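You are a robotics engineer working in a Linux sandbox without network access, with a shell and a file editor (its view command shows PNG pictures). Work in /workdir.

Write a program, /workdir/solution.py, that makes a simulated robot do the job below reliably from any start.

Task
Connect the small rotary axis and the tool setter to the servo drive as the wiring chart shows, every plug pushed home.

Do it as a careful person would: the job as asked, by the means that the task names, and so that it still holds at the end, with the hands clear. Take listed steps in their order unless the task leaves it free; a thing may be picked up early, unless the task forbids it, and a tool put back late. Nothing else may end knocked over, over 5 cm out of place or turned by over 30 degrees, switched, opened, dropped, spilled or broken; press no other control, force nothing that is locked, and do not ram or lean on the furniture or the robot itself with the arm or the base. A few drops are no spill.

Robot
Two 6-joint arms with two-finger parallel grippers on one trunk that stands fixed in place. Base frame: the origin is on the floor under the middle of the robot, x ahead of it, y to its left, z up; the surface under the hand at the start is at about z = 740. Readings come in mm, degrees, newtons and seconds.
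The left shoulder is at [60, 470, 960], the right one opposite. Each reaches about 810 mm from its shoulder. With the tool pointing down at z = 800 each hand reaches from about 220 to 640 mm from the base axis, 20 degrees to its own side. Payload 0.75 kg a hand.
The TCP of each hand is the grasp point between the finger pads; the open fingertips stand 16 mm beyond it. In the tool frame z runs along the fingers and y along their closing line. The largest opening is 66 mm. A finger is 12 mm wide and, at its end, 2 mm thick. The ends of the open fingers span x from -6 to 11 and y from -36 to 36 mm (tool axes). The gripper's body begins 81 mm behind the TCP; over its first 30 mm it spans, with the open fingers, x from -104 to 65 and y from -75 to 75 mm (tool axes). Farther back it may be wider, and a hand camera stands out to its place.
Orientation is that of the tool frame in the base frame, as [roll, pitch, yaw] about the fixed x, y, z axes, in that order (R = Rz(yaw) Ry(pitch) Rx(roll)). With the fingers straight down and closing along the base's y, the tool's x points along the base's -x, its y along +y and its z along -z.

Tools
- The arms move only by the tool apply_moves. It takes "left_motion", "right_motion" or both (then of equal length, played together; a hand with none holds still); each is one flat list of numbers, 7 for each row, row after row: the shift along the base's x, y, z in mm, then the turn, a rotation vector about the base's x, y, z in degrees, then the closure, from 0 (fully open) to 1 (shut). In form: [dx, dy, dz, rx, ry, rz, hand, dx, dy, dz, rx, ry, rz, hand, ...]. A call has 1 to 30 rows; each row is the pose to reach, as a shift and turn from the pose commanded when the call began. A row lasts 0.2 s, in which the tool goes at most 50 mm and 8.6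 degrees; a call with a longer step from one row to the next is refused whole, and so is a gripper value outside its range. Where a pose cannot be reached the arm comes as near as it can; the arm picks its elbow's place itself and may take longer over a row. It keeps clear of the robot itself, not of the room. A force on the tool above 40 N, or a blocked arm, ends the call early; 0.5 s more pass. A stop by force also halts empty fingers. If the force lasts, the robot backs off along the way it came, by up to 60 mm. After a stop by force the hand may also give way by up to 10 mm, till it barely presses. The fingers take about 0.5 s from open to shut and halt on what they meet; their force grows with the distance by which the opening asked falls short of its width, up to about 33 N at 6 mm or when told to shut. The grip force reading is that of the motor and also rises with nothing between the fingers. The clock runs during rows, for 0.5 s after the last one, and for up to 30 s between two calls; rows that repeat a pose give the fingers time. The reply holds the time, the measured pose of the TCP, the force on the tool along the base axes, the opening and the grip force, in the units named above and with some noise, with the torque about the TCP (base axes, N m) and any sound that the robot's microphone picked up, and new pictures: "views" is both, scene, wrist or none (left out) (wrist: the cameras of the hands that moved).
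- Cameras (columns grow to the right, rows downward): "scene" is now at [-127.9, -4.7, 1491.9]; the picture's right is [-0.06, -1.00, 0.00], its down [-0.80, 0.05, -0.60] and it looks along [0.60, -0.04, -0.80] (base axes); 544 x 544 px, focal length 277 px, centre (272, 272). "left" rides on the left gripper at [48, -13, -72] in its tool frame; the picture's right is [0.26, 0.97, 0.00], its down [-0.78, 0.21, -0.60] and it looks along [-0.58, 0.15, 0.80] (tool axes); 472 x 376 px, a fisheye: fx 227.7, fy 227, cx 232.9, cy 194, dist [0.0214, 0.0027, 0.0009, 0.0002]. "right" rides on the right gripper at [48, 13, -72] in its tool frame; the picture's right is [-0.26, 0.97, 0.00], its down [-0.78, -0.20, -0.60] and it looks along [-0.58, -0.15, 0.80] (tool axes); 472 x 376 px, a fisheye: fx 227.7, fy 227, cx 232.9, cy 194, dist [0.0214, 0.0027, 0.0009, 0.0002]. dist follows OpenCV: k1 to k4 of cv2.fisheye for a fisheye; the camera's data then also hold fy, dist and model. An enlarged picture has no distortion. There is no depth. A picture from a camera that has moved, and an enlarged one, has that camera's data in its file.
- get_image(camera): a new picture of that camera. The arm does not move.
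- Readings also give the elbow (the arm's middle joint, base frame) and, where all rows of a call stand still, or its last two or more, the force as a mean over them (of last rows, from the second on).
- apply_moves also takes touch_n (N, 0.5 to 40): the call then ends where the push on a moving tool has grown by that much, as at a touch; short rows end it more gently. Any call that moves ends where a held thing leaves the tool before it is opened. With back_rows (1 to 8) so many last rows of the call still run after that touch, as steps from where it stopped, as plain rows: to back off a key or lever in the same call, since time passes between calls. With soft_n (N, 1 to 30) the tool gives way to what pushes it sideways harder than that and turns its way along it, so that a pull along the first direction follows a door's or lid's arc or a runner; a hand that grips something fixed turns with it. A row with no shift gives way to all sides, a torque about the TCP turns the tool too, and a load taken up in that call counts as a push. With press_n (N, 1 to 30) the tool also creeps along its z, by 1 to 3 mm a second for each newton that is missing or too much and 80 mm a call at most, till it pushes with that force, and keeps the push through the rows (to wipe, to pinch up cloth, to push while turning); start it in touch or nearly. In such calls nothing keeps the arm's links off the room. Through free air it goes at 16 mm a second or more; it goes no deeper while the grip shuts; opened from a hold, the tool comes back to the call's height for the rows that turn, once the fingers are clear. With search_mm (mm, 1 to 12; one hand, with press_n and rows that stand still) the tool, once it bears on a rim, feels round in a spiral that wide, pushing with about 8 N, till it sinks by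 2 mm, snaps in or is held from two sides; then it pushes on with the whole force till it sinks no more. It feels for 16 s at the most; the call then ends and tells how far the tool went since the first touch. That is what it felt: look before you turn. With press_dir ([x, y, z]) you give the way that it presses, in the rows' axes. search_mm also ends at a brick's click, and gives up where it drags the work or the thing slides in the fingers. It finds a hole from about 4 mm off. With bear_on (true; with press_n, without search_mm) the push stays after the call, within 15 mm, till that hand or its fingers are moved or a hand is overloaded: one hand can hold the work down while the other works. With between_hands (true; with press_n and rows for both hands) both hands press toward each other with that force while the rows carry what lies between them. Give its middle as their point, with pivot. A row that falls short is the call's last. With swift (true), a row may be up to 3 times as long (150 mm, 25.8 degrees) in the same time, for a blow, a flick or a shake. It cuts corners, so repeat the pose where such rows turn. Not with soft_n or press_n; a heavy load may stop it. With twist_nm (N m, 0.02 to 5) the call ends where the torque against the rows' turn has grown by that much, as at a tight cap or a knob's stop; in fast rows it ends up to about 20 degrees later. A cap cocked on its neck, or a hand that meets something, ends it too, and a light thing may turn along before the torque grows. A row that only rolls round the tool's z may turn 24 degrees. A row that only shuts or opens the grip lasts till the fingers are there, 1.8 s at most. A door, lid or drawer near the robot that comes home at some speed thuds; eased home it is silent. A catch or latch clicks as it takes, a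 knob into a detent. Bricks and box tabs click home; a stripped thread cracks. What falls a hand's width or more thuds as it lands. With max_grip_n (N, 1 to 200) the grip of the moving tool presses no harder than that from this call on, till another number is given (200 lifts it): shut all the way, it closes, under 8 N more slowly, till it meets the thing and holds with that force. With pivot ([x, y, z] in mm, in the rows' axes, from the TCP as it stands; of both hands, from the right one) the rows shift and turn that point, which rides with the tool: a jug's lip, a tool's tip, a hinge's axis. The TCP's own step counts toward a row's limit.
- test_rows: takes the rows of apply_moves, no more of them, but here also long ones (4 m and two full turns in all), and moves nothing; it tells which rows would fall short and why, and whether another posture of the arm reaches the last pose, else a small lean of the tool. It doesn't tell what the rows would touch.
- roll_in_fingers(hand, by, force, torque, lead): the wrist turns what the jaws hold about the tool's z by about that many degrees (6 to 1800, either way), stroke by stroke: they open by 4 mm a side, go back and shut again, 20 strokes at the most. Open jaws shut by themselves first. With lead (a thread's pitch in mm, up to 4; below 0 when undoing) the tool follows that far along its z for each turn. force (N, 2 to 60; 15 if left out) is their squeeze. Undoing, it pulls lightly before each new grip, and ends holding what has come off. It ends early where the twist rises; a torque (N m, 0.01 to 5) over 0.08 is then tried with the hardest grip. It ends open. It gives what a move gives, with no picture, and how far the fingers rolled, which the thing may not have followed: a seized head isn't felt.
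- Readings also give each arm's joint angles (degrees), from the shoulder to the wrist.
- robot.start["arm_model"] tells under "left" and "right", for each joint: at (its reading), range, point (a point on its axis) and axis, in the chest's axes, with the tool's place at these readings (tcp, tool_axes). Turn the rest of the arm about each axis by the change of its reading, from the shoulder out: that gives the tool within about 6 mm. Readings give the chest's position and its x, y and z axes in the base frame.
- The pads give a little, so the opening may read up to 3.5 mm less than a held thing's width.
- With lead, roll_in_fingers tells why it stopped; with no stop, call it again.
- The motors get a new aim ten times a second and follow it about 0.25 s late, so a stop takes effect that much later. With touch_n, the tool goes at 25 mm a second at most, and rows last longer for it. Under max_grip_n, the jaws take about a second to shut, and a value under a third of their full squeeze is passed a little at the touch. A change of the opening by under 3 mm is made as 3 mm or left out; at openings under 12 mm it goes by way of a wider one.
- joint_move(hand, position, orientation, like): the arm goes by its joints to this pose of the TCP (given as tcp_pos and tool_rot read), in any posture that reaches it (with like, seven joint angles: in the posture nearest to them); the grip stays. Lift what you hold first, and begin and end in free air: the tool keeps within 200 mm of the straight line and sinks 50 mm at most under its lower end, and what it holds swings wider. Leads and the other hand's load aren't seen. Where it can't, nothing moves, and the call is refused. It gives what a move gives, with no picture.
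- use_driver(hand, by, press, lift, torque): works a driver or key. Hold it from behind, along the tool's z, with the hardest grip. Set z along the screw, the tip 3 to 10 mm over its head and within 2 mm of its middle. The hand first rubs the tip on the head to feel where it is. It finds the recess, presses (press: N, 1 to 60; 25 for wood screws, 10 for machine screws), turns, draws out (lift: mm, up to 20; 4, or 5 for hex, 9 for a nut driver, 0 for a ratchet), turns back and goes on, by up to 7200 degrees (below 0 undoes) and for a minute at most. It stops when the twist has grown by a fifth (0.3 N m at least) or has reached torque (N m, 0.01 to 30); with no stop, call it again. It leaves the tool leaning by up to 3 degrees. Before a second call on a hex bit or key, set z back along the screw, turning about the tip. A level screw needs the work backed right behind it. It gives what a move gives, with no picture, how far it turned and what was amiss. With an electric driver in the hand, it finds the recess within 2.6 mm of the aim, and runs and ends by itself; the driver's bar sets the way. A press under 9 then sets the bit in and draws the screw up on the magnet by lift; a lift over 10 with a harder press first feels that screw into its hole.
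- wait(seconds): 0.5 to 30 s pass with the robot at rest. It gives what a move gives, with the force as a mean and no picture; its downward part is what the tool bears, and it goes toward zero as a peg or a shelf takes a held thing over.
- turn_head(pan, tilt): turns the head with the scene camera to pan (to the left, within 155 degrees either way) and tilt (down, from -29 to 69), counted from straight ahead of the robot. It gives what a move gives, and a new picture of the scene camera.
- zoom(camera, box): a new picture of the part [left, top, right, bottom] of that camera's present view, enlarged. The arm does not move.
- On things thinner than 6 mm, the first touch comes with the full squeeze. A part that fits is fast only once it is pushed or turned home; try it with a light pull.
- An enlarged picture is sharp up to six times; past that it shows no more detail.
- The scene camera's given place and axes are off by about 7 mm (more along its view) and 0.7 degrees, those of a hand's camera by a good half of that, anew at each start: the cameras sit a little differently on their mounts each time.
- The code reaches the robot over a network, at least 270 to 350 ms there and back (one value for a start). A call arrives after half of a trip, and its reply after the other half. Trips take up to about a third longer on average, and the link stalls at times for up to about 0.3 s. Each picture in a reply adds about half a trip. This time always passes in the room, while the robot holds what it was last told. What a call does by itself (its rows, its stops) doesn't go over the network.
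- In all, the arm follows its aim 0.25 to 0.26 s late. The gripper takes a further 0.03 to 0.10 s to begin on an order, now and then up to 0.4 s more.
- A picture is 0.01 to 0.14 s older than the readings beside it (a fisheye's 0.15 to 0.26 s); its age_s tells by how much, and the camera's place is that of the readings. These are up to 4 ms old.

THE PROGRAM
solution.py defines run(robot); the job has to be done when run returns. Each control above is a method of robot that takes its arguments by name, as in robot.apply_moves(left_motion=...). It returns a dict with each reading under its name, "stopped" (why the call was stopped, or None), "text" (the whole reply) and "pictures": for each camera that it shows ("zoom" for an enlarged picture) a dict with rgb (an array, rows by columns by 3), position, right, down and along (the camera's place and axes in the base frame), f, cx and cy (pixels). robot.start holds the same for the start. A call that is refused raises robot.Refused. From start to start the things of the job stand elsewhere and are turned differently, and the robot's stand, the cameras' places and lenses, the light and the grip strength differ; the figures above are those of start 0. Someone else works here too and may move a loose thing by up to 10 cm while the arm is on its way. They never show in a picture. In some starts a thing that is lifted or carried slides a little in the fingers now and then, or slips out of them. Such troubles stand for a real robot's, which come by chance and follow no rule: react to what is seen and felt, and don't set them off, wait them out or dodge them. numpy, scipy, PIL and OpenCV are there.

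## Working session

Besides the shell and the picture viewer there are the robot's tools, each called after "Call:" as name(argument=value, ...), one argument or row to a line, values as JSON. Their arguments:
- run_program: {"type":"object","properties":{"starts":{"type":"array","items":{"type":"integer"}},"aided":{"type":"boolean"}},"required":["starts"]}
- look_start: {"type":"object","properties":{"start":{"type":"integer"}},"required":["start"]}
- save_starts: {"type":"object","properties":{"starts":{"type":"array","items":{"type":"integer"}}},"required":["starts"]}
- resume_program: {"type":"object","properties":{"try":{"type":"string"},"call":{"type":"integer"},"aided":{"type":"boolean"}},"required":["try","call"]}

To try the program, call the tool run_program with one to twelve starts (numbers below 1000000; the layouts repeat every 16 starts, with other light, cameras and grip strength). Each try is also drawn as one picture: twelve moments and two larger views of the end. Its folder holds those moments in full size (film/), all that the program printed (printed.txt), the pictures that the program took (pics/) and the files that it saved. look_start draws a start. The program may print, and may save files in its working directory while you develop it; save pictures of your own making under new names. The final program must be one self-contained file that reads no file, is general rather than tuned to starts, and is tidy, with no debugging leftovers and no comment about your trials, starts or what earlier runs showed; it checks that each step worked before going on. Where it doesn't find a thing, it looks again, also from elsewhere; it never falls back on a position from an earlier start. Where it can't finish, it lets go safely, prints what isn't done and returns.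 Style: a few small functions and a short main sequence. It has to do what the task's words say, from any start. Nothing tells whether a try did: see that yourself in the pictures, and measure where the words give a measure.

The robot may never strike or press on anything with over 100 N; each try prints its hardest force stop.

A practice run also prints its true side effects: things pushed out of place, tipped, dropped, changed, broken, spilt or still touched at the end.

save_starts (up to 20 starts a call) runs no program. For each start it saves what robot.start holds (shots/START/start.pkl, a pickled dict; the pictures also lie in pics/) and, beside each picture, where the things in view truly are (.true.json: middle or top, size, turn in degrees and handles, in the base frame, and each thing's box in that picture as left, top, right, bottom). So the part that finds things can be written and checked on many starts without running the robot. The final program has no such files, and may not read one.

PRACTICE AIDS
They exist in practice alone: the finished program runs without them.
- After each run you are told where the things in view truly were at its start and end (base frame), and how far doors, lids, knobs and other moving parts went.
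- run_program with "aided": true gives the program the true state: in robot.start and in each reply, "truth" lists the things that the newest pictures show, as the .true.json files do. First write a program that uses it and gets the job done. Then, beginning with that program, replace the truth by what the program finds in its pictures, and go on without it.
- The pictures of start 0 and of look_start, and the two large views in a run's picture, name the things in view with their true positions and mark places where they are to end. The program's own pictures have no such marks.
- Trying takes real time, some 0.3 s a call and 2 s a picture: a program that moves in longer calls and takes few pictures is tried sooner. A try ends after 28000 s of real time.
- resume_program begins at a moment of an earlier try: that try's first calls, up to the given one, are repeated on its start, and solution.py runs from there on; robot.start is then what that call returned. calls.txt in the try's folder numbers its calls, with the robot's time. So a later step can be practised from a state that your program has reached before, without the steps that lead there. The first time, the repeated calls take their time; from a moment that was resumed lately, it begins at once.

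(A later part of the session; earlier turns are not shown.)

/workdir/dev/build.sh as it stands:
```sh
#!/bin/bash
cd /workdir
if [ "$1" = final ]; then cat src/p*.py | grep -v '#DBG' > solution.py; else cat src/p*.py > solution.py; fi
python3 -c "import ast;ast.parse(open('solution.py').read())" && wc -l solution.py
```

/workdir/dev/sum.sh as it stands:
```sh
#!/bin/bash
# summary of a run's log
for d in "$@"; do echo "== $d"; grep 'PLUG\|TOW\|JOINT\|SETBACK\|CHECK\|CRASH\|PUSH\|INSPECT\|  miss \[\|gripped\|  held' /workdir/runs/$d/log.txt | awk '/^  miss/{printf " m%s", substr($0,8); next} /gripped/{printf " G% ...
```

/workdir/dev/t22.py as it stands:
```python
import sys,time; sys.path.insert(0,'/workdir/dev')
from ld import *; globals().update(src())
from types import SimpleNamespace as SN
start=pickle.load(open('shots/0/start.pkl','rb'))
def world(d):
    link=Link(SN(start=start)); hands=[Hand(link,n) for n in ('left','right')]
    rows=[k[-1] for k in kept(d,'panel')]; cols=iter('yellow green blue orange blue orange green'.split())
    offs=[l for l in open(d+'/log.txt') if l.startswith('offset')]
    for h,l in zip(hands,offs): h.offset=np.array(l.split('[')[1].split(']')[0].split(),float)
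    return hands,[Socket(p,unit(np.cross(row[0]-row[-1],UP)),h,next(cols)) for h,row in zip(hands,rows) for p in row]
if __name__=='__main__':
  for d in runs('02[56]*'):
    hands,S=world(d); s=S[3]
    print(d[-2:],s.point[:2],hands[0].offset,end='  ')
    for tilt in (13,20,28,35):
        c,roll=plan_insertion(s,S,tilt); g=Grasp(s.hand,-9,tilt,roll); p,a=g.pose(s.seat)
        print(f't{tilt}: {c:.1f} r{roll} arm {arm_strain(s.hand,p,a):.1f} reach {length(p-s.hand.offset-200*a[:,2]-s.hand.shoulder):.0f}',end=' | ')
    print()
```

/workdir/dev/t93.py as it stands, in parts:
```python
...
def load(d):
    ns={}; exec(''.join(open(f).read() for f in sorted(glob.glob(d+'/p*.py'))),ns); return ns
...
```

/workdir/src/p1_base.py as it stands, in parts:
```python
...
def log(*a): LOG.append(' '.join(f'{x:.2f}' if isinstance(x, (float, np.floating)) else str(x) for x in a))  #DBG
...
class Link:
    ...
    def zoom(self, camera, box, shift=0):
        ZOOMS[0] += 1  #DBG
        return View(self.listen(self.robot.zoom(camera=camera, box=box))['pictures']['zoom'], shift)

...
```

```bash
cd /workdir; dev/sum.sh 043_start189 043_start185; grep -B3 'green plug is not where' runs/043_start189/log.txt | cut -c1-170; grep -B22 -A5 'PUSH yellow' runs/043_start185/log.txt | cut -c1-190
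```

```text
== 043_start189

PLUG yellow [418.3 66.4 748.3] left along -9 tilt 13 roll 18 m[ 0.5 -0.3 -1.3] G[ 4.5 1.5 13.2] h(-8,14,13 r0) h(-7,14,13 r0)
 PUSH yellow left True st0 home=True 11.00
PLUG orange [ 389.5 -147.5 748.3] right along -9 tilt 25 roll 6 m[ 1.7 -1. 0. ] G[ 4.5 -1.9 11. ]
PLUG orange [370.3 350.3 748.3] left along -9 tilt 25 roll 0 m[-0.4 2.2 0.4] G[3.3 1.7 8.5] [- h(-8,25,11 r0) h(-9,24,8 r-10) h(-7,25,11 r0)
 PUSH orange right False st16 home=True 11.00 h(-9,25,9 r-10)
 PUSH orange left True st11 home=True 11.00
TOW blue [338.4 249.3 748.3] left at [332.5 192. 742. ] 71.85 tilt 0 roll 0 by [-50 -32 0] 0.00
PLUG green [ 309.1 -171.6 748.3] right along -9 tilt 25 roll 0 m[ 0.1 -1.1 0.6] G[ 3.4 -2. 8.6]
PLUG green [222.4 294.6 748.3] left along -9 tilt 25 roll 18
SETBACK the green plug is not where it was
PLUG blue [ 355.9 -257.7 748.3] right along -9 tilt 25 roll 0 m[ 1.5 -0.8 -0.3] G[ 3.5 -1.6 9.1]
PLUG blue [294. 217.6 748.3] left along -9 tilt 25 roll 0 m[-0.6 1.9 0.4] G[3.3 2. 8.5] [- h(-8,25,8 r0) h(-9,25,8 r0) h(-8,25,9 r0)
 PUSH blue right True st0 home=True 12.00 h(-10,25,8 r0)
 PUSH blue left True st4 home=True 10.75
PLUG green [ 303.4 -176.2 748.3] right along -9 tilt 25 roll 0 m[ 1.4 -1.5 -0.3] G[ 3.5 -1.8 8.9]
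PLUG green [221.7 294.4 748.3] left along -9 tilt 13 roll 12
SETBACK the green plug is not where it was
PLUG green [ 301.5 -177.3 748.3] right along -9 tilt 25 roll 0 m[ 1.3 -0.9 0.4] G[ 3.9 -1.9 9.8]
PLUG green [221. 294.9 748.3] left along -9 tilt 25 roll 18
SETBACK the green plug is not where it was
PLUG green [ 301.1 -177.2 748.3] right along -9 tilt 25 roll 0 m[ 1.3 -0.7 0.1] G[ 3.6 -1.7 9.2]
PLUG green [221. 294.9 748.3] left along -9 tilt 13 roll 12
SETBACK the green plug is not where it was
PLUG green [ 300.8 -180.5 748.3] right along -9 tilt 25 roll 0 m[ 0.4 -2.1 0.7] G[ 3.8 -1.8 9.6]
PLUG green [221. 294.2 748.3] left along -9 tilt 25 roll 18
SETBACK the green plug is not where it was
PLUG green [ 298.1 -182.7 748.3] right along -9 tilt 25 roll 0 m[ 1.3 -1.6 0.6] G[ 3.9 -2.2 9.7]
PLUG green [220.3 294.1 748.3] left along -9 tilt 13 roll 12
SETBACK the green plug is not where it was
PLUG green [ 296.6 -183.2 748.3] right along -9 tilt 25 roll 0 m[ 0.9 -1.1 0.7] G[ 3.6 -1.8 9.2]
PLUG green [220.3 294.1 748.3] left along -9 tilt 25 roll 18
SETBACK the green plug is not where it was
PLUG green [ 295.9 -183.8 748.3] right along -9 tilt 25 roll 0 m[ 0.5 -2.5 0.7] G[ 3.8 -2.1 9.5]
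PLUG green [220.3 294.1 748.3] left along -9 tilt 13 roll 12
SETBACK the green plug is not where it was
TOW green [220.3 294.1 748.3] left at [279.1 165.9 742. ] 110.23 tilt 0 roll 12 by [ 50 -32 0] -25.00
PLUG green [ 296. -198.4 748.3] right along -9 tilt 25 roll 0 m[ 1.8 -1.6 -0.4] G[ 3.6 -1.7 9. ]
PLUG green [249.2 248.6 748.3] left along -9 tilt 25 roll 18 m[-3.1 1.6 1.6] G[ 4.5 2.4 11.2] h(-7,25,9 r0) h(-14,23,11 r0) h(-7,25,9 r0)
 PUSH green right True st0 home=True 10.75 h(-15,23,11 r0)
 PUSH green left True st5 home=True 11.50

== 043_start185

TOW yellow [452.9 12.8 748.3] left at [463.5 97.9 742. ] -95.88 tilt 0 roll 12 by [-50 64 0] 0.00
PLUG yellow [463.3 77.9 748.3] left along -5 tilt 30 roll 6 m[0.9 0.2 0.5] G[ 4.4 1.1 10.4] h(-5,30,11 r0) h(-5,30,11 r0)
 PUSH yellow left True st5 home=True 11.50
PLUG green [ 475.9 -138.5 748.3] right along -9 tilt 13 roll 18 m[-1.2 0.4 -1.5] G[ 3.8 1.1 10.4]
PLUG green [368.6 355.7 748.3] left along -9 tilt 25 roll 0 m[-1. -0.2 1.7] G[3.8 1.2 9.6] [- h(-11,13,10 r0)
SETBACK the green plug has moved too far in the fingers
TOW blue [401.7 245. 748.3] left at [422.5 177.8 742. ] 94.36 tilt 0 roll 0 by [-25 -64 0] 0.00
PLUG green [ 385.2 -140.3 748.3] right along -9 tilt 25 roll 0 m[ 0.1 0.1 -0.9] G[3. 1.1 7.7] [-
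PLUG green [369.4 349.9 748.3] left along -9 tilt 25 roll 0 m[-1. -0.4 1.6] G[3.8 1.3 9.6] [- h(-8,25,7 r0) h(-11,24,9 r0) h(-10,25,7 r0)
 PUSH green right True st0 home=True 11.00 h(-10,24,10 r0)
 PUSH green left True st5 home=True 11.75
PLUG blue [ 403.6 -258. 748.3] right along -9 tilt 25 roll 0 m[-0.8 -2. -0.7] G[3.6 1. 9.1] [-
PLUG blue [408.5 250. 748.3] left along -5 tilt 25 roll 0 m[ 0.1 -0.5 1.3] G[3.9 1.1 9.7] [- h(-8,25,8 r0) h(-5,24,9 r0) h(-10,21,10 r0)
 PUSH blue right True st0 home=True 11.00 h(-4,25,10 r0)
 PUSH blue left True st0 home=True 11.00
PLUG orange [ 251.6 -228. 748.3] right along -9 tilt 25 roll -18 m[-4.3 -3.2 1.4] m[-2.8 -2.3 0.5] G[ 4.1 0.5 10.3]
PLUG orange [277.5 276.6 748.3] left along -9 tilt 25 roll 0 m[0.1 0.2 0.9] G[3.6 1.2 9.2] [- h(-14,23,9 r0) h(-10,25,8 r0) h(-16,23,11 r0)
 PUSH orange right True st0 home=True 12.75 h(-10,25,9 r0)
 PUSH orange left True st0 home=True 11.00

    l t: 382.9 by [ 38.6   3.2 -76.2] [-1.4 -0.5  5.5] p [196.  283.7 847.9] F [-1.6  2.6  1.4] gap 28.80 0.00
    l t: 384.0 by [ 31.6   0.5 -99. ] [-1.4 -0.5  5.5] p [196.2 283.6 847.8] F [-0.7  1.6  1. ] gap 28.80 0.10
  fit_plug #100 green [222.3 294.6 746.8] 113.59 -0.84 score 0.03 share 0.00 NONE
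SETBACK the green plug is not where it was
--
    l t: 577.6 by [ 37.6   1.9 -80.1] [-1.2 -0.5  5.4] p [192.3 287.3 850.7] F [-1.1  0.5  0.4] gap 29.10 0.20
    l t: 578.9 by [  33.1   -0.2 -103.4] [-1.3 -0.6  5.4] p [192.3 287.4 850.6] F [0.3 0.6 1.5] gap 29.10 0.10
  fit_plug #145 green [222.2 293.8 748. ] 112.96 -3.17 score 0.84 share 0.26 NONE
SETBACK the green plug is not where it was
--
    l t: 625.4 by [ 37.5   2.2 -77.5] [-1.2 -0.5  4.1] p [196.7 284.9 849.1] F [-0.6  0.2  0.8] gap 29.10 0.00
    l t: 626.4 by [  30.8   -0.6 -100.2] [-1.2 -0.5  4.1] p [196.5 285.1 849.1] F [-0.6  0.9  1.7] gap 29.10 0.10
  fit_plug #155 green [222.4 294.9 746.8] 112.28 -0.81 score -0.26 share 0.00 NONE
SETBACK the green plug is not where it was
--
    l t: 672.4 by [ 37.9   2.9 -79.7] [-1.  -0.3  4.1] p [192.1 286.1 850.5] F [-0.2  0.5  1.9] gap 29.10 0.00
    l t: 673.5 by [  33.3    1.  -103.1] [-1.  -0.3  4.1] p [192.  286.2 850.4] F [-0.5  0.   0.6] gap 29.10 0.10
  fit_plug #165 green [222.4 294.  747.9] 111.51 -3.32 score 0.84 share 0.28 NONE
SETBACK the green plug is not where it was
--
    l t: 719.9 by [ 39.3   3.3 -77.1] [-1.2 -0.4  3.6] p [194.8 283.7 848.7] F [-0.4  0.5 -0.1] gap 29.10 0.10
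    l t: 721.1 by [ 32.3   0.7 -99.8] [-1.2 -0.4  3.6] p [194.9 283.7 848.3] F [-0.9  0.2  1.2] gap 29.10 0.10
  fit_plug #175 green [222.3 295.  746.8] 111.51 -0.94 score -0.25 share 0.00 NONE
SETBACK the green plug is not where it was
--
    l t: 767.4 by [ 38.8   2.3 -79.2] [-1.2 -0.5  2.7] p [190.5 286.2 849.9] F [-0.3  0.5  2. ] gap 29.10 0.10
    l t: 768.6 by [  34.2    0.5 -102.6] [-1.2 -0.5  2.7] p [190.5 286.3 849.8] F [-0.1  0.6  1.4] gap 29.10 0.20
  fit_plug #185 green [221.7 293.8 747.9] 110.07 -2.78 score 0.84 share 0.28 NONE
SETBACK the green plug is not where it was
--
    l t: 815.4 by [ 40.3   2.5 -77.2] [-1.6 -0.4  2.3] p [193.1 283.8 848.8] F [-2.1  1.2  0.8] gap 29.10 0.00
    l t: 816.6 by [  33.2    0.2 -100. ] [-1.6 -0.4  2.3] p [193.7 283.7 848.4] F [-1.2  1.   1.7] gap 29.10 0.00
  fit_plug #195 green [221.7 294.7 746.8] 110.26 -0.74 score -0.27 share 0.00 NONE
SETBACK the green plug is not where it was
--
    l t: 862.4 by [ 38.1   2.7 -79.5] [-1.4 -0.5  2.5] p [191.3 286.3 850.1] F [-0.1 -1.4  0.8] gap 29.10 0.00
    l t: 863.6 by [  33.5    0.8 -102.9] [-1.4 -0.5  2.5] p [191.4 286.5 850. ] F [ 0.6 -0.9  2. ] gap 29.10 0.00
  fit_plug #205 green [221.7 294.  747.7] 110.03 -2.18 score 0.85 share 0.28 NONE
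SETBACK the green plug is not where it was
  fit_ring #30 [517.7 185.  789.3] [ 0.8 -2.5] share 0.49
  tip-ring [-12.3   0.8   1.2] angle [0.1 0.1]
    l t: 122.2 by [ 7.3 -0.8 -0.4] [0. 0. 0.] p [483.6 181.8 802.9] F [-3.5  2.4  0.9] gap 15.90 22.80
  final miss [0.1 0.8 0.6]
    l t: 133.8 by [0. 0. 0.] [0. 0. 0.] p [496.8 181.  804.2] F [-2.7  2.1  5.4] gap 15.90 21.80 the left tool went since the first touch: [6.4, -0.5, 1.2] stopped in row 1 (left hand): it s
  fit_plug #31 yellow [502.6 183.3 792.5] 2.02 -5.39 score 0.85 share 0.79 
  push 0 11.25 pin [ 6.8 -1.   1.1] e [ 0.6 -1.3] lever 27.20
    l t: 136.1 by [ 1.6  1.5 -0.5] [0. 0. 0.] p [496.7 181.  804.3] F [-3.2  0.8  2.5] gap 15.90 21.80
  fit_plug #32 yellow [502.6 183.2 792.5] 1.82 -5.43 score 0.86 share 0.79 
  push 1 11.00 pin [ 6.8 -1.1  1.2] e [ 0.5 -1.4] lever 27.30
    l t: 138.3 by [ 1.6  1.4 -0.5] [0. 0. 0.] p [496.8 181.  804.3] F [-6.2  0.4  3.2] gap 15.90 22.70
  fit_plug #33 yellow [502.5 183.1 792.3] 1.83 -5.41 score 0.86 share 0.78 
  push 2 11.75 pin [ 6.7 -1.2  0.9] e [ 0.5 -1.4] lever 27.14
    l t: 140.5 by [ 1.6  1.4 -0.5] [0. 0. 0.] p [497.  181.1 804.2] F [-9.   0.3  6.1] gap 15.90 21.60
  fit_plug #34 yellow [502.7 183.1 792.1] 1.73 -5.41 score 0.86 share 0.78 
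  push 3 12.00 pin [ 6.8 -1.3  0.8] e [ 0.4 -1.4] lever 27.10
    l t: 142.8 by [ 1.6  1.4 -0.5] [0. 0. 0.] p [497.1 181.1 804.2] F [-10.5   1.3   6.2] gap 15.90 22.00
  fit_plug #35 yellow [502.7 183.  792.2] 1.53 -5.44 score 0.87 share 0.78 
  push 4 11.25 pin [ 6.9 -1.4  0.8] e [ 0.3 -1.4] lever 27.02
    l t: 145.0 by [ 1.6  1.3 -0.5] [0. 0. 0.] p [497.9 181.2 804.2] F [-10.4  -0.2   2.4] gap 15.90 22.70 heard: snap
  fit_plug #36 yellow [503.8 183.  792.3] 1.51 -5.43 score 0.86 share 0.76 
  push 5 10.50 pin [ 8.  -1.4  0.9] e [ 0.3 -1.4] lever 27.30
PUSH yellow left clicked True steps 5 travel 14.30 most 10.50 pin [ 8.  -1.4  0.9] lever 27.30
    l t: 147.2 by [-4.3 -2.7 -1.5] [0. 0. 0.] p [498.2 181.1 804.1] F [-6.9 -0.2  2.3] gap 15.90 22.40
    l t: 149.3 by [0. 0. 0.] [0. 0. 0.] p [497.8 181.1 804. ] F [-0.4 -0.3  0.1] gap 28.90 0.00
    l t: 150.8 by [-24.6  -1.3  59.2] [0. 0. 0.] p [477.6 182.5 849.3] F [ 2.2 -2.5 -1.4] gap 28.90 0.10
  fit_plug #37 yellow [500.6 181.8 792. ] 1.90 -5.76 score 0.84 share 0.85 
INSPECT yellow left True 11.50
```

```bash
cd /workdir; grep '  cost\|pinch cost' runs/043_start189/log.txt | tr '\n' ' '; echo; grep -A14 'PLUG green \[221.7' runs/043_start189/log.txt | cut -c1-260; grep '  sockets' runs/043_start185/log.txt; python3 - <<'E'
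import pickle,glob
s=pickle.load(open(sorted(glob.glob('/workdir/shots/*/start.pkl'))[0],'rb'))
print(s['arm_model']['left']['range'])
E
cat dev/resume.py | head -30; grep -n 'turn_head\|^1[0-9][0-9] ' runs/043_start185/calls.txt | sed -n 1,3p
```

```text
  cost [1.9]   cost [0.6, 0.2]   cost [0.0, 6.0]   pinch cost 2.73   cost [0.0, 1.4]   cost [0.0, 0.0]   cost [0.0, 1.4]   cost [0.0, 4.4]   cost [0.0, 4.4]   cost [0.0, 7.4]   cost [0.0, 7.4]   cost [0.0, 10.4]   cost [0.0, 10.4]   cost [0.0, 13.4]   pinch cost 6.15   cost [0.0, 1.4] 
PLUG green [221.7 294.4 748.3] left along -9 tilt 13 roll 12
    l t: 570.7 by [ -95.1 -178.4 -209.1] [ 21.3   4.3 105.2] p [185.9 289.6 873.7] F [-0.3  1.3  1.2] gap 29.10 0.10
    l t: 572.0 by [ 18.9  -2.5 -63.2] [-0.7 -0.3  0.4] p [192.8 286.3 851.8] F [-0.5 -1.   1.9] gap 29.10 0.00
  fit_plug #143 green [222.  294.7 746.8] 113.13 -0.65 score 0.87 share 0.91 
    l t: 574.1 by [ 22.9   1.7 -62.8] [-1.2 -0.4  5.4] p [192.6 286.8 851.4] F [ 0.3 -0.6  1.5] gap 29.10 0.00
  fit_plug #144 green [222.  294.7 746.8] 113.02 -0.49 score 0.96 share 0.91 
    l t: 576.4 by [ 38.9   2.9 -72.8] [-1.2 -0.5  5.4] p [192.4 287.1 850.9] F [ 0.2 -0.2  1.4] gap 29.10 0.00
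    l t: 577.6 by [ 37.6   1.9 -80.1] [-1.2 -0.5  5.4] p [192.3 287.3 850.7] F [-1.1  0.5  0.4] gap 29.10 0.20
    l t: 578.9 by [  33.1   -0.2 -103.4] [-1.3 -0.6  5.4] p [192.3 287.4 850.6] F [0.3 0.6 1.5] gap 29.10 0.10
  fit_plug #145 green [222.2 293.8 748. ] 112.96 -3.17 score 0.84 share 0.26 NONE
SETBACK the green plug is not where it was
    l t: 581.0 by [0. 0. 0.] [0. 0. 0.] p [192.2 287.6 850.4] F [0.2 0.3 1.5] gap 29.10 0.00
    l t: 582.7 by [-20.   0. 100.] [0. 0. 0.] p [171.5 291.4 939.6] F [ 0.8 -0.9 -1.4] gap 29.10 0.10
    r t: 583.9 by [0. 0. 0.] [0. 0. 0.] p [ 300.3 -168.8  756.5] F [1.3 2.7 0.3] gap 28.50 0.00
    r t: 585.7 by [-20.   0. 100.] [0. 0. 0.] p [ 280.6 -171.3  843.4] F [ 0.2 -0.1 -1.6] gap 28.50 0.00
  sockets [ -6.1 -16.7 -17.1 -16.8 -17.1 -18.2 -18.2] [-0. -0. -0. -0. -0. -0. -0.]
  sockets [-10.6 -16.7 -17.1 -16.8 -17.1 -18.2 -18. ] [-0. -0. -0. -0. -0. -0. -0.]
  sockets [ 84.7 -16.7 -17.1 -16.8 -17.1 -18.2 -18. ] [-0.9 -0.  -0.  -0.  -0.  -0.  -0. ]
  sockets [ 84.6 -16.7 -17.1 -16.8 -17.1 -18.2 -18.2] [-0.9 -0.  -0.  -0.  -0.  -0.  -0. ]
  sockets [ 84.4 -16.7 -17.1 -16.8 -17.1 -18.2 -18. ] [ 2.7 -0.  -0.  -0.  -0.  -0.  -0. ]
  sockets [ 84.1  86.5 -17.1 -16.8 -17.1 -18.2  85.9] [ 2.7 -0.  -0.  -0.  -0.  -0.  -0. ]
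  sockets [ 84.2  87.2  87.  -16.8  86.4 -18.2  86. ] [ 2.7 -0.  -0.9 -0.  -0.  -0.   0.9]
  sockets [84.3 87.1 86.6 83.5 86.9 87.4 85.8] [ 2.7 -0.  -0.9 -1.8 -0.   1.8  0.9]
[[-175.0, 175.0], [-104.0, 70.0], [0.0, 0.0], [2.0, 178.0], [-175.0, 175.0], [-105.0, 126.0], [-175.0, 175.0]]
# builds a solution.py that carries on a run without a survey;  arg: 030_58
import sys; sys.path.insert(0,'/workdir/dev')
from t22 import *
d=runs(sys.argv[1].replace('_','_start'))[0]; hands,S=world(d)
sh={l.split()[1]:np.array(l.split('[')[1].split(']')[0].split(),float).tolist() for l in open(d+'/log.txt') if l.startswith('  fingertips')}
am={k:{'point':[list(map(float,p)) for p in v['point']]} for k,v in start['arm_model'].items() if k in ('left','right')}
s=''.join(open(f).read() for f in sorted(glob.glob('/workdir/src/p*.py')))+f'''
def find_sockets(head, hands):
    for h,o in zip(hands,{[h.offset.tolist() for h in hands]}): h.offset=np.array(o); h.camera_shift=np.array({sh}[h.name])
    head.turn(0)
    return [Socket(np.array(p),np.array(a),hands[k>3],c) for k,(p,a,c) in enumerate({[(s.point.tolist(),s.axis.tolist(),s.colour) for s in S]})]
_run2=run
def run(robot):
    robot.start.setdefault('arm_model',{am}); robot.start.setdefault('chest position',{list(start['chest position'])})
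    _run2(robot)
'''
open('/workdir/solution.py','w').write(s)
3:3 6.8 s turn_head
100:100 166.8 s apply_moves
101:101 167.1 s zoom
```

```bash
cd /workdir; grep -A22 'TOW blue' runs/043_start185/log.txt | cut -c1-230; grep -n ' 1[45][0-9]\.[0-9] s\| 2[2-9][0-9]\.[0-9] s' runs/043_start185/calls.txt | awk -F: '{printf "%s; ",$2}'; ls runs/043_start185/pics | tail -5; ls runs/043_start185
```

```text
TOW blue [401.7 245.  748.3] left at [422.5 177.8 742. ] 94.36 tilt 0 roll 0 by [-25 -64   0] 0.00
    l t: 267.9 by [ 101.4 -284.7 -194.2] [ 1.3  0.5 94.3] p [377.4 187.3 868.7] F [-3.   2.2  0.9] gap 20.30 0.10
    l t: 269.3 by [ 22.8  -6.2 -62.4] [-2.1 -1.2  0.3] p [399.4 179.6 806.2] F [-2.6  1.9  1.7] gap 20.30 0.00
  cable #60 [419.6 177.2 742. ] 102.01
    l t: 271.1 by [  7.5   0.8 -19.9] [ 0.1 -0.1  7.7] p [406.  179.3 786.1] F [-3.   1.8  1. ] gap 20.30 0.00
  cable #61 [419.8 177.3 742. ] 105.11
    l t: 272.7 by [12.9  1.2 -9.8] [-0.   0.1  0. ] p [419.3 180.4 775.8] F [-2.9  1.5  0.8] gap 20.30 0.10
    l t: 273.8 by [-0.4  0.1 -7.5] [-0.   0.1 -0.4] p [421.5 179.7 770.2] F [-1.7  0.7  2.4] gap 20.30 0.10
    l t: 275.9 by [ -2.6   0.8 -25.9] [0.4 0.5 0.1] p [422.4 179.  764.6] F [-0.5 -0.9  6.1] gap 20.30 0.60 stopped in row 6 (left hand): the force on the tool changed by as much as was asked; the c
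    l t: 277.2 by [-0.  -0.  -0.2] [0. 0. 0.] p [421.3 180.4 766.1] F [-0.8  0.6  1.9] gap 11.40 0.80
    l t: 278.5 by [-0.  -0.  -0.2] [0. 0. 0.] p [421.7 180.6 766.5] F [-1.8  1.4  1.9] gap 2.10 21.90
    l t: 280.1 by [-3.8  0.  35. ] [0. 0. 0.] p [416.5 183.9 787.8] F [-0.1 -1.9 -2. ] gap 2.10 22.20
    l t: 283.2 by [ -3.8 -51.2   0. ] [0. 0. 0.] p [417.8 134.3 803. ] F [-1.2  6.2  0.5] gap 2.10 22.20
    l t: 285.1 by [-17.5 -12.8   0. ] [0. 0. 0.] p [413.3 129.1 803.1] F [9.4 5.4 1.4] gap 2.30 22.50
    l t: 287.7 by [ -0.  -0. -40.] [0. 0. 0.] p [419.5 127.7 774.7] F [12.3  8.7  9. ] gap 2.60 21.80
    l t: 289.0 by [0. 0. 0.] [0. 0. 0.] p [401.  115.6 766. ] F [ 1.2 -2.1  1.6] gap 29.40 0.00
    l t: 290.6 by [  0.   0. 100.] [0. 0. 0.] p [393.9 119.9 843.9] F [-0.4  1.6 -2. ] gap 29.40 0.00
    l t: 294.5 by [-113.9  350.   216.1] [  -2.3    0.6 -101.9] p [ 286.5  461.6 1075.2] F [-0.2 -0.9 -1.2] gap 29.40 0.00
  sockets [ 84.4 -16.7 -17.1 -16.8 -17.1 -18.2 -18. ] [ 2.7 -0.  -0.  -0.  -0.  -0.  -0. ]
  loose blue [ 403.6 -258.   748.3] -96 1.04
  loose green [ 385.2 -140.3  748.3] -78 1.03
  loose orange [ 251.6 -228.   748.3] -90 1.02
  loose green [369.4 349.9 748.3] 90 1.01
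83 140.5 s apply_moves; 84 140.9 s zoom; 85 142.8 s apply_moves; 86 143.1 s zoom; 87 145.0 s apply_moves; 88 145.3 s zoom; 89 147.2 s apply_moves; 90 149.3 s apply_moves; 91 150.8 s apply_moves; 92 151.1 s zoom; 93 155.2 s apply_moves; 94 155.5 s zoom; 95 156.1 s zoom; 96 156.6 s zoom; 137 220.6 s apply_moves; 138 224.3 s apply_moves; 139 227.8 s apply_moves; 140 228.1 s zoom; 141 228.6 s zoom; 142 229.2 s zoom; 143 233.6 s apply_moves; 144 233.9 s zoom; 145 236.2 s apply_moves; 146 236.5 s zoom; 147 238.8 s apply_moves; 148 239.1 s zoom; 149 242.4 s apply_moves; 150 244.4 s apply_moves; 151 244.8 s zoom; 152 247.1 s apply_moves; 153 247.5 s zoom; 154 249.7 s apply_moves; 155 250.1 s zoom; 156 253.3 s apply_moves; 157 267.9 s apply_moves; 158 269.3 s apply_moves; 159 269.7 s zoom; 160 271.1 s apply_moves; 161 271.5 s zoom; 162 272.7 s apply_moves; 163 273.8 s apply_moves; 164 275.9 s apply_moves; 165 277.2 s apply_moves; 166 278.5 s apply_moves; 167 280.1 s apply_moves; 168 283.2 s apply_moves; 169 285.1 s apply_moves; 170 287.7 s apply_moves; 171 289.0 s apply_moves; 172 290.6 s apply_moves; 173 294.5 s apply_moves; 174 294.8 s zoom; 175 295.4 s zoom; 176 295.9 s zoom; 458_zoom.png
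459_zoom.json
459_zoom.png
460_zoom.json
460_zoom.png
calls.txt
film
film.png
log.txt
out.pkl
pics
printed.txt
solution.py
```

```bash
cd /workdir; cat > solution.py <<'E'
import numpy as np
def show(robot, tag):
    r = robot.zoom(camera='scene', box=[100, 150, 400, 450])
    print(tag, [(t.get('name'), t) for t in r['truth'] if 'yellow plug' in str(t)])
def run(robot):
    show(robot, 'now')
    r = robot.zoom(camera='scene', box=[170, 215, 260, 305])
E
python3 - <<'E'
import sys; sys.path.insert(0,'/workdir/dev')
import cv2,numpy as np,glob,os,json
d='/workdir/runs/043_start185/pics/'
ims=[]
for k in (143,160,162,177):
    f=d+f'{k:03d}_zoom.png'
    ims.append(cv2.resize(cv2.imread(f),(480,480)))
cv2.imwrite('/workdir/dev/a.png',np.hstack(ims))
E
```

```text
[ WARN:0@0.024] global loadsave.cpp:275 findDecoder imread_('/workdir/runs/043_start185/pics/143_zoom.png'): can't open/read file: check file path/integrity
Traceback (most recent call last):
  File "<stdin>", line 7, in <module>
cv2.error: OpenCV(4.12.0) /io/opencv/modules/imgproc/src/resize.cpp:4208: error: (-215:Assertion failed) !ssize.empty() in function 'resize'
```

View /workdir/dev/a.png

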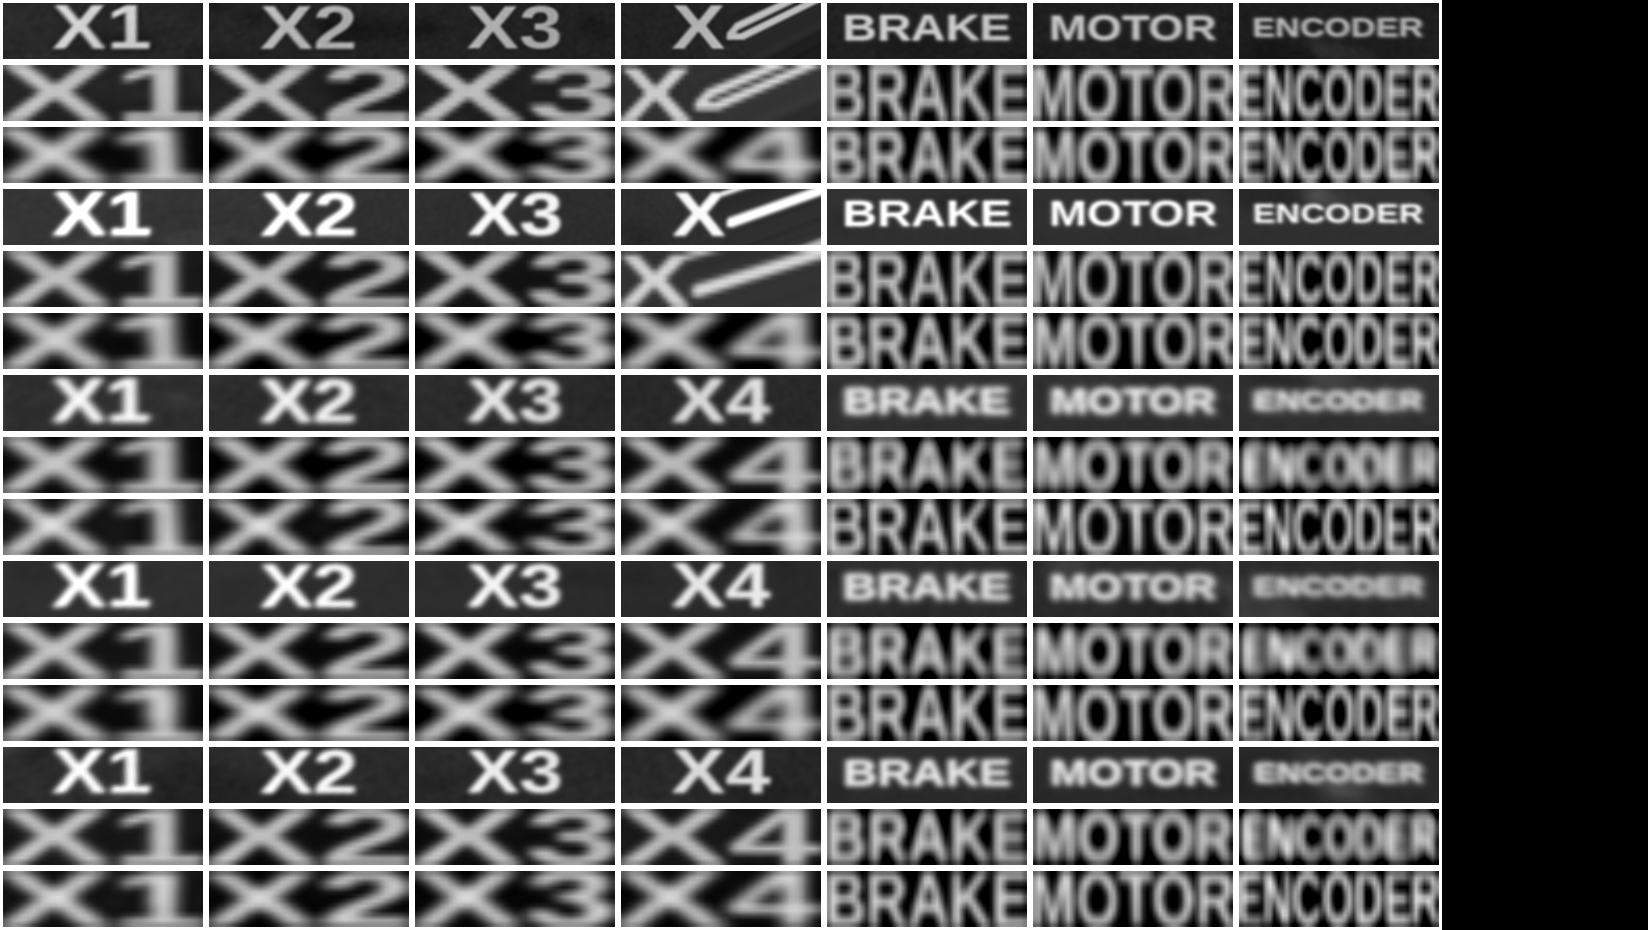

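Call:
resume_program(
  try="043_start185",
  call=142,
  aided=true,
)

```text
start 185: the program ran to its end; ended at 231 s after 2 calls; force stops 0; side effects: none; picture: runs/044_start185/film.png
truly, at the start (base frame, mm): orange lead middle [261.0, 28.0, 743.0]; orange plug middle [272.0, 270.0, 748.0], turned -3.0 degrees; orange plug middle [250.0, -214.0, 748.0], turned -3.0 degrees; green lead middle [404.0, 100.0, 744.0]; green plug middle [359.0, 333.0, 748.0], turned 18.0 degrees; green plug middle [456.0, -130.0, 748.0], turned 12.0 degrees; blue lead middle [414.0, -4.0, 743.0]; blue plug middle [407.0, 232.0, 748.0], turned 8.0 degrees; blue plug middle [399.0, -242.0, 748.0], turned 0.0 degrees; yellow lead middle [467.0, 194.0, 744.0]; yellow plug middle [448.0, 23.0, 748.0], turned -6.0 degrees; wiring chart middle [730.0, 70.0, 873.0], turned -92.0 degrees
truly, at the end (base frame, mm): orange lead middle [261.0, 28.0, 743.0]; orange plug middle [272.0, 270.0, 748.0], turned -3.0 degrees; orange plug middle [250.0, -214.0, 748.0], turned -3.0 degrees; green lead middle [368.0, 106.0, 743.0]; green plug middle [365.0, 342.0, 749.0], turned 5.0 degrees; green plug middle [380.0, -128.0, 748.0], turned 13.0 degrees; blue lead middle [412.0, 1.0, 743.0]; blue plug middle [396.0, 240.0, 749.0], turned 21.0 degrees; blue plug middle [399.0, -242.0, 748.0], turned 0.0 degrees; yellow lead middle [430.0, 258.0, 761.0]; yellow plug middle [487.0, 191.0, 789.0], turned 88.0 degrees; stepped top jaw middle [343.0, 545.0, 760.0], turned 3.0 degrees; master jaw middle [335.0, 630.0, 759.0], turned -6.0 degrees; stepped top jaw middle [428.0, 545.0, 760.0], turned -4.0 degrees; master jaw middle [420.0, 630.0, 759.0], turned 7.0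 degrees; rest pad middle [377.0, -627.0, 761.0], turned -90.0 degrees
now [('yellow plug', {'name': 'yellow plug', 'centre': [487.0, 191.0, 789.0], 'size': [17.0, 17.0, 57.0], 'yaw': 88.0, 'tilt': 88, 'foot_top_z': [776.0, 801.0]})]
```

Call:
resume_program(
  try="043_start185",
  call=176,
  aided=true,
)

```text
start 185: the program ran to its end; ended at 297 s after 2 calls; force stops 0; side effects: none; picture: runs/045_start185/film.png
truly, at the start (base frame, mm): orange lead middle [261.0, 28.0, 743.0]; orange plug middle [272.0, 270.0, 748.0], turned -3.0 degrees; orange plug middle [250.0, -214.0, 748.0], turned -3.0 degrees; green lead middle [404.0, 100.0, 744.0]; green plug middle [359.0, 333.0, 748.0], turned 18.0 degrees; green plug middle [456.0, -130.0, 748.0], turned 12.0 degrees; blue lead middle [414.0, -4.0, 743.0]; blue plug middle [407.0, 232.0, 748.0], turned 8.0 degrees; blue plug middle [399.0, -242.0, 748.0], turned 0.0 degrees; yellow lead middle [467.0, 194.0, 744.0]; yellow plug middle [448.0, 23.0, 748.0], turned -6.0 degrees; wiring chart middle [730.0, 70.0, 873.0], turned -92.0 degrees
truly, at the end (base frame, mm): orange lead middle [261.0, 28.0, 743.0]; orange plug middle [272.0, 270.0, 748.0], turned -3.0 degrees; orange plug middle [250.0, -214.0, 748.0], turned -3.0 degrees; green lead middle [367.0, 107.0, 743.0]; green plug middle [362.0, 343.0, 749.0], turned 3.0 degrees; green plug middle [380.0, -128.0, 748.0], turned 13.0 degrees; blue lead middle [411.0, 1.0, 743.0]; blue plug middle [401.0, 245.0, 749.0], turned 11.0 degrees; blue plug middle [400.0, -243.0, 749.0], turned -6.0 degrees; yellow lead middle [439.0, 238.0, 756.0]; yellow plug middle [485.0, 191.0, 787.0], turned 93.0 degrees; stepped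 top jaw middle [343.0, 545.0, 760.0], turned 3.0 degrees; master jaw middle [335.0, 630.0, 759.0], turned -6.0 degrees; stepped top jaw middle [428.0, 545.0, 760.0], turned -4.0 degrees; rest pad middle [377.0, -627.0, 761.0], turned -90.0 degrees; heel post middle [377.0, -669.0, 771.0], turned -90.0 degrees
now [('yellow plug', {'name': 'yellow plug', 'centre': [485.0, 191.0, 787.0], 'size': [17.0, 17.0, 57.0], 'yaw': 93.0, 'tilt': 91, 'foot_top_z': [775.0, 800.0]})]
```

```bash
cd /workdir; dev/build.sh; python3 - <<'E'
import sys; sys.path.insert(0,'/workdir/dev')
import cv2,numpy as np,glob,os,json
d='/workdir/runs/043_start185/pics/'
fs=sorted(glob.glob(d+'*_zoom.png'),key=lambda f:int(os.path.basename(f).split('_')[0]))
ims=[]
for k in (52,60,61,64):
    print(fs[k-1]); ims.append(cv2.resize(cv2.imread(fs[k-1]),(480,480)))
cv2.imwrite('/workdir/dev/a.png',np.hstack(ims))
E
python3 - <<'E'
import glob,re,numpy as np,collections
C=collections.Counter(); D=collections.Counter(); big=[]
for f in sorted(glob.glob('/workdir/runs/03[6-9]_*/log.txt')+glob.glob('/workdir/runs/04[03]_*/log.txt')):
    first=[None]*7
    rows=[[np.array(x.split(),float) for x in re.findall(r'\[(.*?)\]',l)] for l in open(f) if l.startswith('  sockets')]
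    for s,o in rows:
        for k in range(7):
            if s[k]>60 and first[k] is None: first[k]=o[k]
    s,o=rows[-1]
    for k in range(7):
        if first[k] is not None and s[k]>60:
            C[round(o[k],1)]+=1; D[round(o[k]-first[k],1)]+=1
            if o[k]>1.5 or o[k]-first[k]>1.5: big.append((f.split('/')[-2],k,first[k],o[k]))
print(sorted((float(a),b) for a,b in C.items())); print(sorted((float(a),b) for a,b in D.items()))
for b in big: print(*b)
E
grep -h INSPECT runs/03[6-9]_*/log.txt runs/04[03]_*/log.txt | awk '{print $5}' | sort -n | uniq -c | tr '\n' ';'
```

```text
1329 solution.py
/workdir/runs/043_start185/pics/169_zoom.png
/workdir/runs/043_start185/pics/189_zoom.png
/workdir/runs/043_start185/pics/191_zoom.png
/workdir/runs/043_start185/pics/207_zoom.png
[(-3.5, 1), (-2.7, 2), (-2.6, 5), (-1.9, 2), (-1.8, 45), (-1.7, 11), (-1.0, 3), (-0.9, 180), (-0.8, 3), (0.0, 160), (0.8, 5), (0.9, 64), (1.7, 2), (1.8, 16), (1.9, 2), (2.7, 2)]
[(-0.9, 8), (-0.1, 2), (0.0, 415), (0.1, 1), (0.8, 7), (0.9, 53), (1.8, 9), (2.6, 1), (2.7, 6), (3.6, 1)]
036_start85 1 -0.9 1.8
036_start85 4 -1.8 -0.0
036_start85 6 -1.8 0.0
036_start90 4 0.9 1.8
036_start91 5 1.8 1.8
036_start92 1 1.8 1.8
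037_start107 1 1.8 1.8
037_start107 5 -0.9 1.8
037_start93 6 1.7 1.7
037_start99 4 1.9 1.9
038_start110 0 -1.8 -0.0
038_start110 1 1.8 1.8
038_start112 2 0.9 1.8
038_start112 4 -0.9 1.8
038_start114 6 1.7 1.7
038_start121 0 -1.8 0.9
039_start101 4 1.8 1.8
039_start121 0 -1.8 -0.0
039_start131 0 -1.8 -0.0
039_start143 4 1.9 1.9
039_start69 0 -2.6 -0.0
039_start85 0 -2.7 -0.9
040_start121 0 -1.8 0.9
040_start150 5 2.7 2.7
040_start151 4 1.8 1.8
040_start155 1 -2.7 -0.9
040_start155 6 -0.9 0.9
043_start153 0 -0.9 1.8
043_start176 4 1.8 1.8
043_start176 6 1.8 1.8
043_start185 0 -0.9 2.7
043_start185 5 1.8 1.8
043_start187 4 0.0 1.8
     10 10.25;     40 10.50;     94 10.75;    101 11.00;     81 11.25;     66 11.50;     47 11.75;     25 12.00;     13 12.25;     13 12.50;      9 12.75;      5 13.00;      1 14.75;
```

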